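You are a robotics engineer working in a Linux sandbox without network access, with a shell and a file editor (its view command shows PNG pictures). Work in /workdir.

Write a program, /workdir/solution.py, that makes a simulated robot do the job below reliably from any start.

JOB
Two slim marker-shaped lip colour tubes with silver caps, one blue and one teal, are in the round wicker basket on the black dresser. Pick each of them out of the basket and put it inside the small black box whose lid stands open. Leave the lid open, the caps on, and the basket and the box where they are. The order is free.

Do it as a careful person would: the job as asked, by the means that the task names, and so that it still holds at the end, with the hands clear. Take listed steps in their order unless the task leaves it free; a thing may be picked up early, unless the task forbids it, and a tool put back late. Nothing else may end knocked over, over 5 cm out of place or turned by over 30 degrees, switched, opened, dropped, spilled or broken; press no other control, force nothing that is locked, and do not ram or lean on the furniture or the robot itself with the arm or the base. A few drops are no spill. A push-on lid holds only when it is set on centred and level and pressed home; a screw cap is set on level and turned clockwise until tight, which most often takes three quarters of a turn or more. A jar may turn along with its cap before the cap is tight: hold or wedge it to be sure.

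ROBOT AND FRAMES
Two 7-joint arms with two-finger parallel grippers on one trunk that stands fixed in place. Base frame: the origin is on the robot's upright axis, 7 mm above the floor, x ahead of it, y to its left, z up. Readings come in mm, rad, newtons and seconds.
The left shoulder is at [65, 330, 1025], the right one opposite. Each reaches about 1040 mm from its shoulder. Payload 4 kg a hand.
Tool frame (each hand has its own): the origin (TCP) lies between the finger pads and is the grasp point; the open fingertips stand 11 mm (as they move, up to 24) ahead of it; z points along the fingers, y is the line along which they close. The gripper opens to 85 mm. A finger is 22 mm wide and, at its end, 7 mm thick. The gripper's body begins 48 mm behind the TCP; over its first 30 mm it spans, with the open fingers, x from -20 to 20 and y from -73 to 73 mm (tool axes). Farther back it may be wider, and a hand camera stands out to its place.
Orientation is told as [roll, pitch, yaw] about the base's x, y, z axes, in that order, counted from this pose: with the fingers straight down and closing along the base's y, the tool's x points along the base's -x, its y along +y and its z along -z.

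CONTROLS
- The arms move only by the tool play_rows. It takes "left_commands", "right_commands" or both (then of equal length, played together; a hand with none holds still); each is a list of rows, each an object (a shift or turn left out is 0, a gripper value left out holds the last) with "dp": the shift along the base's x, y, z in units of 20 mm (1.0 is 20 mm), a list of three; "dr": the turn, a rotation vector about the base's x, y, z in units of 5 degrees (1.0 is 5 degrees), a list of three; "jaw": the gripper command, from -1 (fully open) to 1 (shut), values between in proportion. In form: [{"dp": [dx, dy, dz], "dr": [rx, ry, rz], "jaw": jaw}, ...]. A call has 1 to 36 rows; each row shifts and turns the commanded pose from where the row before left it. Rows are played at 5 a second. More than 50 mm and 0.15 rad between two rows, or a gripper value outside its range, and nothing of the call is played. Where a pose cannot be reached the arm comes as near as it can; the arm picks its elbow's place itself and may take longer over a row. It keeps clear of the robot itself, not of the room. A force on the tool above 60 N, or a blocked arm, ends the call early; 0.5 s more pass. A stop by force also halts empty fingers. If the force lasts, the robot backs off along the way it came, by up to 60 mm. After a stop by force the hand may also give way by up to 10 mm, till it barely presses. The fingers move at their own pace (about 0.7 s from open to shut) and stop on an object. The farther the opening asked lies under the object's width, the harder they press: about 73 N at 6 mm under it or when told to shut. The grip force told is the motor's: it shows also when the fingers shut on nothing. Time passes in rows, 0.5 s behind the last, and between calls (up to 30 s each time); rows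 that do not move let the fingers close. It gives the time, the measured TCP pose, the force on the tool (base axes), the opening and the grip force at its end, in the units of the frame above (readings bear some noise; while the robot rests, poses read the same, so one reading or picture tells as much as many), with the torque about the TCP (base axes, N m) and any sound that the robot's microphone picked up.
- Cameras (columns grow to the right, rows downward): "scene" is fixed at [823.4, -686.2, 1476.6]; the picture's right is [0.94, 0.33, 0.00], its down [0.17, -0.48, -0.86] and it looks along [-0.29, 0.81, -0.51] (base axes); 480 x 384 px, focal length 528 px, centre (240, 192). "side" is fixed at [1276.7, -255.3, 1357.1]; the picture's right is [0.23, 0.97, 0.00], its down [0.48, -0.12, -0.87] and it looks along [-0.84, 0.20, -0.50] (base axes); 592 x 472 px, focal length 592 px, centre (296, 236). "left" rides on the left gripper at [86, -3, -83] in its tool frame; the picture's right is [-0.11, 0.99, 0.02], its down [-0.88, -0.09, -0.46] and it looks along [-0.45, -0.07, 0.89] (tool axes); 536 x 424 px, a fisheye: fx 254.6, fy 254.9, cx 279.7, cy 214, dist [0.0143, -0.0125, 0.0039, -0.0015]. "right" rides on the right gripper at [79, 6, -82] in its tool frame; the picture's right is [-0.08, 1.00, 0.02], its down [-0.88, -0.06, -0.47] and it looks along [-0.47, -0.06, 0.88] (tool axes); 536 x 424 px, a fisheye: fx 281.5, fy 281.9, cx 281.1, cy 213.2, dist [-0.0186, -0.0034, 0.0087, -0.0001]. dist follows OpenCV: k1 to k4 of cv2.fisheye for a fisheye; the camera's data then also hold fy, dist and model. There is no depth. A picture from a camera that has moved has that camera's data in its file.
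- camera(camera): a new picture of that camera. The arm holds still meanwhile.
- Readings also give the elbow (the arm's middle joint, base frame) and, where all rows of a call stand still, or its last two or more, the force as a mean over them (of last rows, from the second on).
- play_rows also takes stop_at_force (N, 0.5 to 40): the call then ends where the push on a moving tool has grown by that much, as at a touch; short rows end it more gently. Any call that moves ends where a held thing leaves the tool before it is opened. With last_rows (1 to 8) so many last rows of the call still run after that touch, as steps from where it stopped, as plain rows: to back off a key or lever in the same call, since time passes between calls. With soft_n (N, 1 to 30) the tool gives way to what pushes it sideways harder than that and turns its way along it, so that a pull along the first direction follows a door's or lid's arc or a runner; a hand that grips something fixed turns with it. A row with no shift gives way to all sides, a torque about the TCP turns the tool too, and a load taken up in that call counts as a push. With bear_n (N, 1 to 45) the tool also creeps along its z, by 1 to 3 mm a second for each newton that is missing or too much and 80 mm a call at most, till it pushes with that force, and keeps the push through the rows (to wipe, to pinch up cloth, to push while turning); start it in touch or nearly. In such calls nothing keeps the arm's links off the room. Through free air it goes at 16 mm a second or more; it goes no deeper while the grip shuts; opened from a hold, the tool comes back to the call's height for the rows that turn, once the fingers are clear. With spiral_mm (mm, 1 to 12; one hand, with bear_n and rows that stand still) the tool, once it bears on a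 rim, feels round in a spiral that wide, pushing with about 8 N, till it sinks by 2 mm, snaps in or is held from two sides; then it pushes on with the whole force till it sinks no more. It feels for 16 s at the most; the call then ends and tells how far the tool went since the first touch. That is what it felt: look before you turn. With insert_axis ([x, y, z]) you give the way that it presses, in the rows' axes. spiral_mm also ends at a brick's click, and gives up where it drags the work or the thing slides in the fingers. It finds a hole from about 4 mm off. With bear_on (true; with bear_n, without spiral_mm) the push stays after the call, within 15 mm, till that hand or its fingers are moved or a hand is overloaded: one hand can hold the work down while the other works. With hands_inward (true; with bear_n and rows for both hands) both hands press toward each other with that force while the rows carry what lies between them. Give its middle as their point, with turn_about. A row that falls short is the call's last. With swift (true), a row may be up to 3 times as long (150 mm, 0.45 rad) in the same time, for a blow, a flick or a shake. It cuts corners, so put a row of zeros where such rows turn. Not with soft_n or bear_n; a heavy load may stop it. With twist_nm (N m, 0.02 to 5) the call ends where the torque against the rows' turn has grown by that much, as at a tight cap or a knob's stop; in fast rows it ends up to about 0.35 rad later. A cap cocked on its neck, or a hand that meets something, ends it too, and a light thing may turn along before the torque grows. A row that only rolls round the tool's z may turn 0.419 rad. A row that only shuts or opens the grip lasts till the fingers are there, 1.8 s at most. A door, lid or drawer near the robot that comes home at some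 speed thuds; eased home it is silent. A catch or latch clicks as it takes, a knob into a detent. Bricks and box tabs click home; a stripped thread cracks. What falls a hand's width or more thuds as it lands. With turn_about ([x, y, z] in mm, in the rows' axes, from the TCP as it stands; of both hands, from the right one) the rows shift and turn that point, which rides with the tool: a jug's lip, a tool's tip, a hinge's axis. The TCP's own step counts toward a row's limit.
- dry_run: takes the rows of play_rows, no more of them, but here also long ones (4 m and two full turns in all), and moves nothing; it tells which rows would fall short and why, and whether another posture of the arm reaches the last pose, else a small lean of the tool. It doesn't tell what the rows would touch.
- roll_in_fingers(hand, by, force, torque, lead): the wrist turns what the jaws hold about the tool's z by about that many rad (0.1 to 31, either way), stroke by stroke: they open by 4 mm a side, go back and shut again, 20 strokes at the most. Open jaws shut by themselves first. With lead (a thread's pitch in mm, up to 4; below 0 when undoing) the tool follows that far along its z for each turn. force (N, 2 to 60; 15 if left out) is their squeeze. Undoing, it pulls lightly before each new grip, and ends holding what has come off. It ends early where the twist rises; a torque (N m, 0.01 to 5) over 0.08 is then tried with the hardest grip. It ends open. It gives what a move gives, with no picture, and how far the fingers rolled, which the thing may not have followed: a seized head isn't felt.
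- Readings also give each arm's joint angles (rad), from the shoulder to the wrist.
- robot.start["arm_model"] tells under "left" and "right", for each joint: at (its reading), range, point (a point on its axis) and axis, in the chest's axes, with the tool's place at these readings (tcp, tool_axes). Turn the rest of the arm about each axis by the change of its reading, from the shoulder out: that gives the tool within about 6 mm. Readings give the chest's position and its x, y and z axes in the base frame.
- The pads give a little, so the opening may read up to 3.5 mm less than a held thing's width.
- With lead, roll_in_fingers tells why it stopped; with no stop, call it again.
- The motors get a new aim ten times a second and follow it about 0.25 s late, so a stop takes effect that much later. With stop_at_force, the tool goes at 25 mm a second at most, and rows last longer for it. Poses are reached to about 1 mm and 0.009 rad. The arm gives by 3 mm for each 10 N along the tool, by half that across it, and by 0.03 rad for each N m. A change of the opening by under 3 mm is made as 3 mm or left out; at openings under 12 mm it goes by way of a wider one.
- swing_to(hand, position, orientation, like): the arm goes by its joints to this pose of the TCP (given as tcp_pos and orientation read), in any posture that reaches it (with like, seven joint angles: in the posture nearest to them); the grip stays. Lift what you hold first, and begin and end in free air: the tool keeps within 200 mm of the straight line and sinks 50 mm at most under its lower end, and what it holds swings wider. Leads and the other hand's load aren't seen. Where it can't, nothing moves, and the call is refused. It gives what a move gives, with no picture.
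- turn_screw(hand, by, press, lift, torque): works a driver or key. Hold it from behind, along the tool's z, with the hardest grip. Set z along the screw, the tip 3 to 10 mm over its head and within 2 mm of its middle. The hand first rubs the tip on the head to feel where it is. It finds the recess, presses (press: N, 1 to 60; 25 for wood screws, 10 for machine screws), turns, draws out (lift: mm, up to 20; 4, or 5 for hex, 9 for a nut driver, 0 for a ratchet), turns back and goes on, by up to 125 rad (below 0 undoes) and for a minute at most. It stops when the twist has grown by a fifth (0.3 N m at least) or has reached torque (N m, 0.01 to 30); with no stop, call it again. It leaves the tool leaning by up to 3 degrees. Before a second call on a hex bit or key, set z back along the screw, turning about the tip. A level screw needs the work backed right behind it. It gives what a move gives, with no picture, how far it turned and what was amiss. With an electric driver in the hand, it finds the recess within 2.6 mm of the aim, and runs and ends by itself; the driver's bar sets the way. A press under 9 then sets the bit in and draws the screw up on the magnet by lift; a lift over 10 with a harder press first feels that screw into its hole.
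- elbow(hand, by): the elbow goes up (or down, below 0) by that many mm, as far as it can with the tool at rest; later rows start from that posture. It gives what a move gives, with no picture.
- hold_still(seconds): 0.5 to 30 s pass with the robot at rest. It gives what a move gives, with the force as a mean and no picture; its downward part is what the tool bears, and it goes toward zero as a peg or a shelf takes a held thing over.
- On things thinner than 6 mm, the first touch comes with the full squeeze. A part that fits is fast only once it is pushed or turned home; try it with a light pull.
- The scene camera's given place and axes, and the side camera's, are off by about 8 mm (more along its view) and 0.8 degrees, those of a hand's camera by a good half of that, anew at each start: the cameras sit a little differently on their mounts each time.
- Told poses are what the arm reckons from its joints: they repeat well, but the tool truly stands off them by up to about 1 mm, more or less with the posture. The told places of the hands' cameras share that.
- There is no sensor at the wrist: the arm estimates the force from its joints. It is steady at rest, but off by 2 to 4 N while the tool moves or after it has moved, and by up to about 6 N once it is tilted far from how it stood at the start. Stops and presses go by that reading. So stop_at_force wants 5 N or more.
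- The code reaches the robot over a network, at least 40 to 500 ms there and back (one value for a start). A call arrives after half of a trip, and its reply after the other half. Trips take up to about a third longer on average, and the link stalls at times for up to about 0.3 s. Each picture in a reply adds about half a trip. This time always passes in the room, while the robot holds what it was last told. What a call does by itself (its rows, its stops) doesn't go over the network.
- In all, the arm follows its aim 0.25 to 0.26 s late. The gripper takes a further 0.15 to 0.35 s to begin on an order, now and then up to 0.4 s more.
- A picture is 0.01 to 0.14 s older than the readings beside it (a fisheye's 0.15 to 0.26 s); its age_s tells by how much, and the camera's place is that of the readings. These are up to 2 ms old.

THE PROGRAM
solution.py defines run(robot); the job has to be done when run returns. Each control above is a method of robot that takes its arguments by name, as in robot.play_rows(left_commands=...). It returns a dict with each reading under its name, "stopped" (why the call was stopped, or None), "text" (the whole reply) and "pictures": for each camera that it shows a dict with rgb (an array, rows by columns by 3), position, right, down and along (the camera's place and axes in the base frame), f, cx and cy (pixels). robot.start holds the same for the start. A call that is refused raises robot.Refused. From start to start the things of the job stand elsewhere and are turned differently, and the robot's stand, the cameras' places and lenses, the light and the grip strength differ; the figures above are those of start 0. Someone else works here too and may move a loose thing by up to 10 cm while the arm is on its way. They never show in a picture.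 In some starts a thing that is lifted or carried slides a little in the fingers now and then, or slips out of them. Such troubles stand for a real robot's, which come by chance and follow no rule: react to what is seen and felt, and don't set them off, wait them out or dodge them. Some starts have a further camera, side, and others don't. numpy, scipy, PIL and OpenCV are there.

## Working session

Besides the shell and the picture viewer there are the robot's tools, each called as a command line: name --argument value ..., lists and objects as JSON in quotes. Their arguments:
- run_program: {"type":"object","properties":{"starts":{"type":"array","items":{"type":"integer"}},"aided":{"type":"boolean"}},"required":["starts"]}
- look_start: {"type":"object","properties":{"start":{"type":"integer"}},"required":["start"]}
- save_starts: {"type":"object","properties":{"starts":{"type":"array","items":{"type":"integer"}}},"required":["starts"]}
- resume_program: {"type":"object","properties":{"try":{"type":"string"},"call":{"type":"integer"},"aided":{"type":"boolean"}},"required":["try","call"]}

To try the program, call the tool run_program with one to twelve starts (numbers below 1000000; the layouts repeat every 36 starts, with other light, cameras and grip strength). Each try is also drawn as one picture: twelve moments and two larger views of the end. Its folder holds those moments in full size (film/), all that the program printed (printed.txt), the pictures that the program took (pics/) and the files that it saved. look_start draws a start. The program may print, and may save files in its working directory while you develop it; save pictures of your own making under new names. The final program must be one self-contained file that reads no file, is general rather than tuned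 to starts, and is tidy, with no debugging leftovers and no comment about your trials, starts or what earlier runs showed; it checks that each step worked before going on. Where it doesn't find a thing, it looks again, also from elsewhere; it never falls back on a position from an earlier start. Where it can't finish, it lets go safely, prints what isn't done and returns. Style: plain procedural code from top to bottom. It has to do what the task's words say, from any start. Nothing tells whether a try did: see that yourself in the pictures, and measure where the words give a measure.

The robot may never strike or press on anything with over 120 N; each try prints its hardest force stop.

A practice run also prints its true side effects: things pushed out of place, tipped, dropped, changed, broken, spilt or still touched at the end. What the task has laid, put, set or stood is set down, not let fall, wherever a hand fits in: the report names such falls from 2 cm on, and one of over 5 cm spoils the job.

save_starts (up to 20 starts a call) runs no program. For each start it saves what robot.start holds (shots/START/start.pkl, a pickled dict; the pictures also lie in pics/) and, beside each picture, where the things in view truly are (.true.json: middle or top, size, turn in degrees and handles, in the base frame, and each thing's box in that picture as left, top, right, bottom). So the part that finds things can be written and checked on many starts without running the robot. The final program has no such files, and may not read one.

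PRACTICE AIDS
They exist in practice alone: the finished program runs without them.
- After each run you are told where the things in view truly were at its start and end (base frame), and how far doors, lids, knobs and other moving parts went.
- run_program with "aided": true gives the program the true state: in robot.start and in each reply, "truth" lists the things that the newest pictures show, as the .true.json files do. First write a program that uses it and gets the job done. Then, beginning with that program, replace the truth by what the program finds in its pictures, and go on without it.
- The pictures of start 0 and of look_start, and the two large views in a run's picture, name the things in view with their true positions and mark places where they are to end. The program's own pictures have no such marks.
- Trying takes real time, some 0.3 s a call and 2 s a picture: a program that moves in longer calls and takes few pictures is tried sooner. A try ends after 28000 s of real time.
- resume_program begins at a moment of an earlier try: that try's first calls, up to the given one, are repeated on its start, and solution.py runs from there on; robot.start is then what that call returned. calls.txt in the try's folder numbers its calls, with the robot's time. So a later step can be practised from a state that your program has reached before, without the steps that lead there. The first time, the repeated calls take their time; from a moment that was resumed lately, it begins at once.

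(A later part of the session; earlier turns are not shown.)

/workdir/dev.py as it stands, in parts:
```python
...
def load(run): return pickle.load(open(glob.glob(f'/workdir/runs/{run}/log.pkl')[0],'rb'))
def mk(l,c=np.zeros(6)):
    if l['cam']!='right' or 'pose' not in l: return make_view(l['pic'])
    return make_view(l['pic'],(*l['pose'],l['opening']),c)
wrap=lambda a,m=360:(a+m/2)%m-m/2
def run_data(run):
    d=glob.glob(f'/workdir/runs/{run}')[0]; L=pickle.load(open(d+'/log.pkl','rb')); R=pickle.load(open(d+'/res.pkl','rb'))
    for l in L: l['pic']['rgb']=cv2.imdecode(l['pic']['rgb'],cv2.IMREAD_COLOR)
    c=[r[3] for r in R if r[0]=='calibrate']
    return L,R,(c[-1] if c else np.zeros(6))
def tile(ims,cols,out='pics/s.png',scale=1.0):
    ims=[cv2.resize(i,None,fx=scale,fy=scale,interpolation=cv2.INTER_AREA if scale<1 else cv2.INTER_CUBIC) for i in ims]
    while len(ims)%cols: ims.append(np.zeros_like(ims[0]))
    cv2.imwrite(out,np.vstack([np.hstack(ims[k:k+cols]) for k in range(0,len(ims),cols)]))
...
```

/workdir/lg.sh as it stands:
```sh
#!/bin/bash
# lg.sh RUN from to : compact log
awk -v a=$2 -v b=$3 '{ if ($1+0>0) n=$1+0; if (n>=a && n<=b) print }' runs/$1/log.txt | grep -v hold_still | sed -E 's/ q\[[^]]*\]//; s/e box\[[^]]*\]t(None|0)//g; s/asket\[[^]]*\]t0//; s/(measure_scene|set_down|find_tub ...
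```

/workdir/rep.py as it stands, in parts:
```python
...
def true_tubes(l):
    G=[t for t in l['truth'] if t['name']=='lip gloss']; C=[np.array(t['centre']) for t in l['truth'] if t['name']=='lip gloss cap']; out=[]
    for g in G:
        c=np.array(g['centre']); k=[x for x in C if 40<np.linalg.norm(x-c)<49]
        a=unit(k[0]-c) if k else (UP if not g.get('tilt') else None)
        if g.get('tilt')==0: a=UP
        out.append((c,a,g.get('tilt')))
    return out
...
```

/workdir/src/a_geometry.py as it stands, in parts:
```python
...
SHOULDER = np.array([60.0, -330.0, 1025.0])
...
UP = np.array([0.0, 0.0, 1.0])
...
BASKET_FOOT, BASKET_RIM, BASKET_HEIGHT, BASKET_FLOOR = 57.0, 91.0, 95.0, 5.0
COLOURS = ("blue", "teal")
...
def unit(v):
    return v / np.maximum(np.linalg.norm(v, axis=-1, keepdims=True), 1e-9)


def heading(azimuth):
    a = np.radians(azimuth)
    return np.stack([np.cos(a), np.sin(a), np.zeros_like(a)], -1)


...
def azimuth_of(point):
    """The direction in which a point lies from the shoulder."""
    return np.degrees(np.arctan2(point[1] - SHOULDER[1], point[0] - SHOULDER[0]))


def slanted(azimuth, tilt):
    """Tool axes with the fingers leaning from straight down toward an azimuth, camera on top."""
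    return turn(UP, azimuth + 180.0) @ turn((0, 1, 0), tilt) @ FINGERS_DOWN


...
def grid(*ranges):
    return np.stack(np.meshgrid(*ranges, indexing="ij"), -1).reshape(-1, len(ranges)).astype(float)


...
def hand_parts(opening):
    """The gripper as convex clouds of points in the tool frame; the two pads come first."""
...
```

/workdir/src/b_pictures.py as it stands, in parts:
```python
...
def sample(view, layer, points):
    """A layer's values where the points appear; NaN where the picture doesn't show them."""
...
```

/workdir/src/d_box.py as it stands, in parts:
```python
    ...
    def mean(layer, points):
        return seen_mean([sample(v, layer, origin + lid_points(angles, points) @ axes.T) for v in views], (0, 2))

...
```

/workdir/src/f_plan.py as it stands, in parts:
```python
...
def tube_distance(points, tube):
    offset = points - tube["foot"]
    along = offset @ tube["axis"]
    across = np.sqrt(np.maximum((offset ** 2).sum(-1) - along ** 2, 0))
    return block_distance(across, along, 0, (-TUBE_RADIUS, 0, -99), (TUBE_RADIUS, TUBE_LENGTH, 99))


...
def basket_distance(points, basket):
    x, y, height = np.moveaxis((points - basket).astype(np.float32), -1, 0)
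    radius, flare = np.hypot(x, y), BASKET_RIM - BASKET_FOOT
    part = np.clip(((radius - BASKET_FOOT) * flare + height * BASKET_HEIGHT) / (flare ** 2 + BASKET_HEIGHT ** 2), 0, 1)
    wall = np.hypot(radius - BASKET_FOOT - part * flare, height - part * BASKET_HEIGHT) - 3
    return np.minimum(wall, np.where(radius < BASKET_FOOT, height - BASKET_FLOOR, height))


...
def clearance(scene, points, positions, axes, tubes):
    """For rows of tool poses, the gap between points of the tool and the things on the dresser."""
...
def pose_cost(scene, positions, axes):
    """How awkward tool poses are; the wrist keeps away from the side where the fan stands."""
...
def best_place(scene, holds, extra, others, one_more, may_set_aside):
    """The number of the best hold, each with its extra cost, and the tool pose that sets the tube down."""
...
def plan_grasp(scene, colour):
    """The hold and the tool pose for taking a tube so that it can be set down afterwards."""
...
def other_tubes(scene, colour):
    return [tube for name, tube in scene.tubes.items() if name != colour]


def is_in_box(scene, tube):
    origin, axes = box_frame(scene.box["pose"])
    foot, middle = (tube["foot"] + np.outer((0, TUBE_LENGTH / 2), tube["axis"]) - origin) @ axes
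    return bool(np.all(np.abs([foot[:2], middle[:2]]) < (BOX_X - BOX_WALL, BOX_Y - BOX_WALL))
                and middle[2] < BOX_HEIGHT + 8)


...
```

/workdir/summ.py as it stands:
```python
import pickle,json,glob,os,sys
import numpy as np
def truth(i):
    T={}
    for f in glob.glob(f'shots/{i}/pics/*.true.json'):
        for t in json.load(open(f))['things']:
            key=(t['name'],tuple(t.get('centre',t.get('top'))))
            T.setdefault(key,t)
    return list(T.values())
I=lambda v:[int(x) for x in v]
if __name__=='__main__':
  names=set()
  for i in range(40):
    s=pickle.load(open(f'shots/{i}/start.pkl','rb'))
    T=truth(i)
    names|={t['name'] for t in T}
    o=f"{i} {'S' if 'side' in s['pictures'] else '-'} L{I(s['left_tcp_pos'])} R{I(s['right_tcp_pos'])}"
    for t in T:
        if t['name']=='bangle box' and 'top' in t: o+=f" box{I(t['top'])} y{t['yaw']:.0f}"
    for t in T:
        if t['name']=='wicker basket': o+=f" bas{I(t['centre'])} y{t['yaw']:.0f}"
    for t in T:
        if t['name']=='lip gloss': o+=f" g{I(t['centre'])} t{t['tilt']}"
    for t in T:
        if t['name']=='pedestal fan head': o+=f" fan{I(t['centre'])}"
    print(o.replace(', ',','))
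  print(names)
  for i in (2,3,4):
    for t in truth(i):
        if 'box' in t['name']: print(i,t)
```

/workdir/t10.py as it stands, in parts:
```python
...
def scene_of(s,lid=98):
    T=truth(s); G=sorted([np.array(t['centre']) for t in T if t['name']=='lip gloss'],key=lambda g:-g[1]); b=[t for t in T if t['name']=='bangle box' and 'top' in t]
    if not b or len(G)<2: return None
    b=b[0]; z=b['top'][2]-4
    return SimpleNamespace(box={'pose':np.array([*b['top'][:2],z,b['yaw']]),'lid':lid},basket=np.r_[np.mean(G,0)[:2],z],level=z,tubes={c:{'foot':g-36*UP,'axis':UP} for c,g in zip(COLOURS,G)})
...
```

View /workdir/pics/s.png

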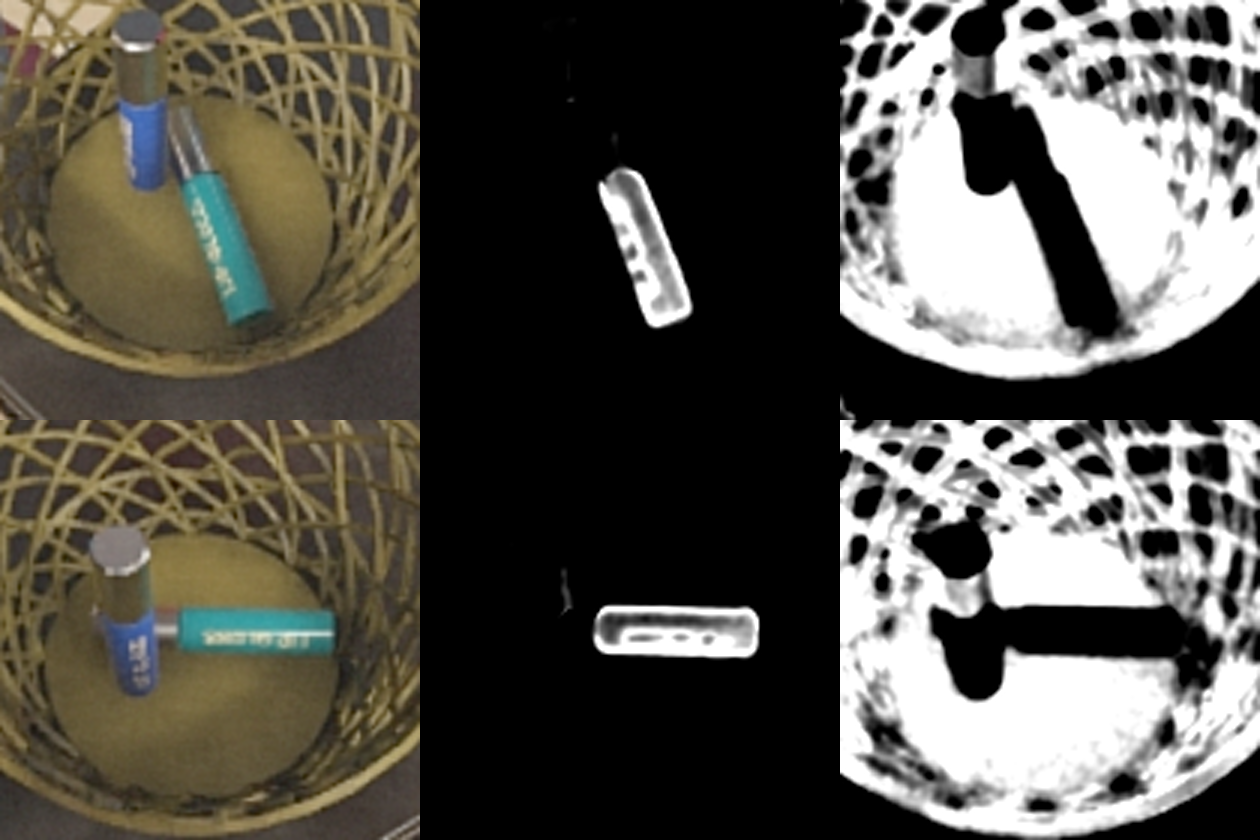

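```bash
cd /workdir && cat t10.py && python3 - <<'E'
import pickle,numpy as np
s=pickle.load(open('shots/0/start.pkl','rb'))
for j in s['arm_model']['right']['joints'] if 'joints' in s['arm_model']['right'] else [s['arm_model']['right']]: print(j)
E
nproc; cat kin.py | head -40
```

```text
from dev import *
from summ import truth
import sys
def scene_of(s,lid=98):
    T=truth(s); G=sorted([np.array(t['centre']) for t in T if t['name']=='lip gloss'],key=lambda g:-g[1]); b=[t for t in T if t['name']=='bangle box' and 'top' in t]
    if not b or len(G)<2: return None
    b=b[0]; z=b['top'][2]-4
    return SimpleNamespace(box={'pose':np.array([*b['top'][:2],z,b['yaw']]),'lid':lid},basket=np.r_[np.mean(G,0)[:2],z],level=z,tubes={c:{'foot':g-36*UP,'axis':UP} for c,g in zip(COLOURS,G)})
if __name__=='__main__':
  for s in map(int,sys.argv[1:]):
    sc=scene_of(s)
    if sc is None: continue
    o=f'{s}'
    for c in sorted(COLOURS,key=lambda c:np.linalg.norm(sc.tubes[c]['foot']-SHOULDER)):
        t=time.time()
        try: hold,p,R=plan_grasp(sc,c)
        except Trouble as e: o+=f' | {e}'; continue
        oth=other_tubes(sc,c); g1=clearance(sc,np.vstack(hand_parts(40)),p[None],R[None],oth)[0]
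        cost,_,P,A=best_place(sc,[hold],[0],oth,len(still_to_do(sc))>1,False); g2=clearance(sc,np.vstack(hand_parts(29)),P[None],A[None],oth)[0]
        f=P+A@hold['foot']; sc.tubes[c]={'foot':f,'axis':UP}; O,B=box_frame(sc.box['pose'])
        az=lambda R,p:wrap(np.degrees(np.arctan2(R[1,2],R[0,2]))-azimuth_of(p))
        o+=f" | sl{hold['slant']:.0f} d{32-12*hold['cost']**.5:.0f} pick az{az(R,p):.0f} gap{g1:.0f} place {((f-O)@B)[:2].round()} az{az(A,P):.0f} gap{g2:.0f} st{stretch(P,A):.0f} c{cost:.1f} t{time.time()-t:.1f}"
    print(o)
{'at': [0.61854, 0.38851, 0.98698, 1.31964, -0.32184, 1.5982, -2.81783], 'range': [[-3.05433, 3.05433], [-2.19911, 2.19911], [-3.05433, 3.05433], [0.03491, 2.53073], [-3.05433, 3.05433], [-2.04204, 2.04204], [-3.05433, 3.05433]], 'point': [[60.0, -330.0, -128.4], [63.1, -334.4, 0.0], [131.8, -293.4, 194.7], [198.7, -241.4, 387.4], [398.2, -301.8, 391.1], [498.7, -335.3, 394.1], [498.8, -335.1, 226.6]], 'axis': [[0.0, 0.0, 1.0], [-0.5799, 0.8147, 0.0], [-0.3087, -0.2197, -0.9255], [0.3094, 0.8969, -0.3161], [-0.9479, 0.3173, -0.0277], [0.3174, 0.9483, 0.0001], [-0.0003, 0.0, 1.0]], 'slides': [False, False, False, False, False, False, False], 'tcp': [498.8, -335.1, 84.6], 'tool_axes': [[-1.0, -0.0009, -0.0003], [-0.0009, 1.0, 0.0], [0.0003, 0.0, -1.0]]}
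2
import numpy as np
from scipy.spatial.transform import Rotation as Rot
def fk(model,q,chest=np.array([0,0,1025.])):
    R=np.eye(3); t=np.zeros(3); pts=[]; axes=[]
    for at,p,a,qi in zip(model['at'],model['point'],model['axis'],q):
        p=R@np.array(p)+t; a=R@np.array(a); a/=np.linalg.norm(a)
        pts.append(p+chest); axes.append(a)
        D=Rot.from_rotvec(a*(qi-at)).as_matrix()
        R=D@R; t=D@(t-p)+p
    return R@np.array(model['tcp'])+t+chest, R@np.array(model['tool_axes']).T, np.array(pts), np.array(axes)
```

View /workdir/start0/pics/000_scene.png

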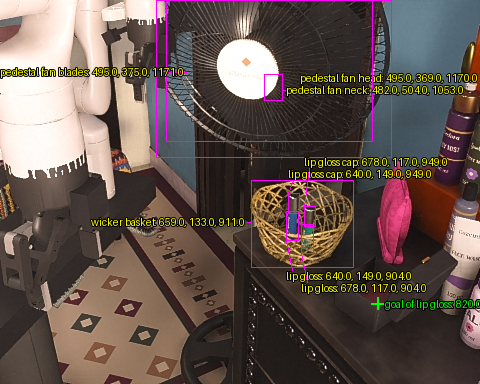

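```bash
cd /workdir && grep -ho '"[^"]*goal[^}]*}' shots/0/pics/*.json start0/pics/*.json | head -3; python3 - <<'E'
import json,glob
for f in glob.glob('/workdir/shots/0/**/*side*.true.json',recursive=True):
    T=json.load(open(f)); T=T if isinstance(T,list) else T.get('things',T)
    for t in T:
        if any(k in str(t) for k in ('gloss','bangle')): print(t)
E
cat > t16.py <<'E'
from t10 import *
import multiprocessing as mp
def fallen(sc,rng,other):
    while True:
        kind=rng.random(); az=rng.uniform(0,360)
        if kind<.65:
            a=heading(np.array(az)); mid=sc.basket+np.r_[rng.uniform(-25,25,2),BASKET_FLOOR+9]; foot=mid-49*a
        else:
            th=np.radians(rng.uniform(22,75)); a=np.sin(th)*heading(np.array(az))+np.cos(th)*UP
            foot=sc.basket+np.r_[rng.uniform(-50,50,2),BASKET_FLOOR+9*np.sin(th)]
        P=foot+np.linspace(0,98,15)[:,None]*a
        ends=np.vstack([P[k]+9*np.cos(t)*unit(np.cross(a,UP))+9*np.sin(t)*unit(np.cross(a,np.cross(a,UP))) for k in(0,-1) for t in np.arange(0,6.28,.5)])
        d=basket_distance(ends,sc.basket)
        if d.min()<-2.5 or (np.hypot(*(ends-sc.basket)[:,:2].T)>BASKET_FOOT+.358*(ends[:,2]-sc.level)).any(): continue
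        if kind>=.65 and d[13:].min()>1: continue
        if other and tube_distance(P,other).min()<9: continue
        return {'foot':foot,'axis':a}
def trial(arg):
    s,k=arg; rng=np.random.default_rng(s*100+k); sc=scene_of(s)
    if sc is None: return None
    c,o=sorted(COLOURS,key=lambda c:np.linalg.norm(sc.tubes[c]['foot']-SHOULDER))
    hold,p,R=plan_grasp(sc,o); cost,_,P,A=best_place(sc,[hold],[0],other_tubes(sc,o),True,False); sc.tubes[o]={'foot':P+A@hold['foot'],'axis':UP}
    sc.tubes[c]=t=fallen(sc,rng,None); tilt=np.degrees(np.arccos(t['axis'][2])); rel=wrap(np.degrees(np.arctan2(t['axis'][1],t['axis'][0]))-azimuth_of(sc.basket))
    try: hold,p,R=plan_grasp(sc,c)
    except Trouble as e: return s,tilt,rel,('nopick' if 'take' in str(e) else 'noplace')
    cost,_,P,A=best_place(sc,[hold],[0],other_tubes(sc,c),False,True)
    return s,tilt,rel,'box' if is_in_box(sc,{'foot':P+A@hold['foot'],'axis':A@hold['axis']}) else 'spare'
if __name__=='__main__':
    r=[x for x in mp.Pool(2).map(trial,[(s,k) for s in range(36) for k in range(3)]) if x]
    from collections import Counter
    B=(2,4,8,16,21,24,27,29,30,35)
    for fam in 'AB':
        for ly in (True,False): print(fam,'lying' if ly else 'lean',Counter(x[3] for x in r if (x[0] in B)==(fam=='B') and (x[1]>80)==ly))
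    print(sorted((int(x[2]),x[3]) for x in r if x[1]>80 and x[0] not in B))
E
time OMP_NUM_THREADS=1 python3 t16.py
```

```text
{'name': 'lip gloss', 'centre': [640.0, 149.0, 904.0], 'size': [18.0, 18.0, 72.0], 'yaw': -40.0, 'tilt': 0, 'foot_top_z': [868.0, 940.0], 'box': [469, 252, 480, 291]}
{'name': 'bangle box', 'top': [820.0, 15.0, 867.0], 'size': [93.0, 76.0], 'yaw': -121.0}
{'name': 'lip gloss', 'centre': [678.0, 117.0, 904.0], 'size': [18.0, 18.0, 72.0], 'yaw': -40.0, 'tilt': 0, 'foot_top_z': [868.0, 940.0], 'box': [453, 267, 472, 309]}
{'name': 'lip gloss cap', 'centre': [640.0, 149.0, 949.0], 'size': [18.0, 18.0, 34.0], 'yaw': -40.0, 'tilt': 0, 'foot_top_z': [932.0, 966.0], 'box': [468, 225, 484, 253]}
{'name': 'lip gloss cap', 'centre': [678.0, 117.0, 949.0], 'size': [18.0, 18.0, 34.0], 'yaw': -40.0, 'tilt': 0, 'foot_top_z': [932.0, 966.0], 'box': [458, 242, 476, 271]}
A lying Counter({'box': 29, 'nopick': 25, 'noplace': 9, 'spare': 3})
A lean Counter({'nopick': 2, 'box': 1})
B lying Counter({'box': 26})
B lean Counter({'box': 1})
[(-166, 'box'), (-161, 'box'), (-156, 'box'), (-155, 'nopick'), (-154, 'box'), (-148, 'box'), (-139, 'nopick'), (-137, 'box'), (-134, 'nopick'), (-130, 'box'), (-127, 'nopick'), (-120, 'box'), (-115, 'nopick'), (-114, 'nopick'), (-113, 'nopick'), (-110, 'box'), (-106, 'nopick'), (-103, 'box'), (-98, 'box'), (-91, 'box'), (-90, 'box'), (-87, 'nopick'), (-84, 'nopick'), (-81, 'noplace'), (-74, 'nopick'), (-66, 'nopick'), (-65, 'nopick'), (-63, 'nopick'), (-58, 'noplace'), (-42, 'box'), (-38, 'box'), (-36, 'nopick'), (-28, 'nopick'), (-26, 'nopick'), (-25, 'nopick'), (-17, 'noplace'), (-15, 'noplace'), (-14, 'noplace'), (-10, 'noplace'), (-5, 'noplace'), (-2, 'noplace'), (-1, 'nopick'), (3, 'box'), (9, 'nopick'), (13, 'box'), (24, 'noplace'),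 (55, 'box'), (60, 'spare'), (61, 'box'), (61, 'spare'), (70, 'nopick'), (87, 'spare'), (91, 'box'), (98, 'nopick'), (109, 'box'), (110, 'nopick'), (114, 'nopick'), (114, 'nopick'), (128, 'box'), (134, 'box'), (135, 'box'), (137, 'box'), (144, 'box'), (156, 'box'), (171, 'box'), (175, 'box')]
real	2m21.473s
user	4m5.672s
sys	0m31.444s
```

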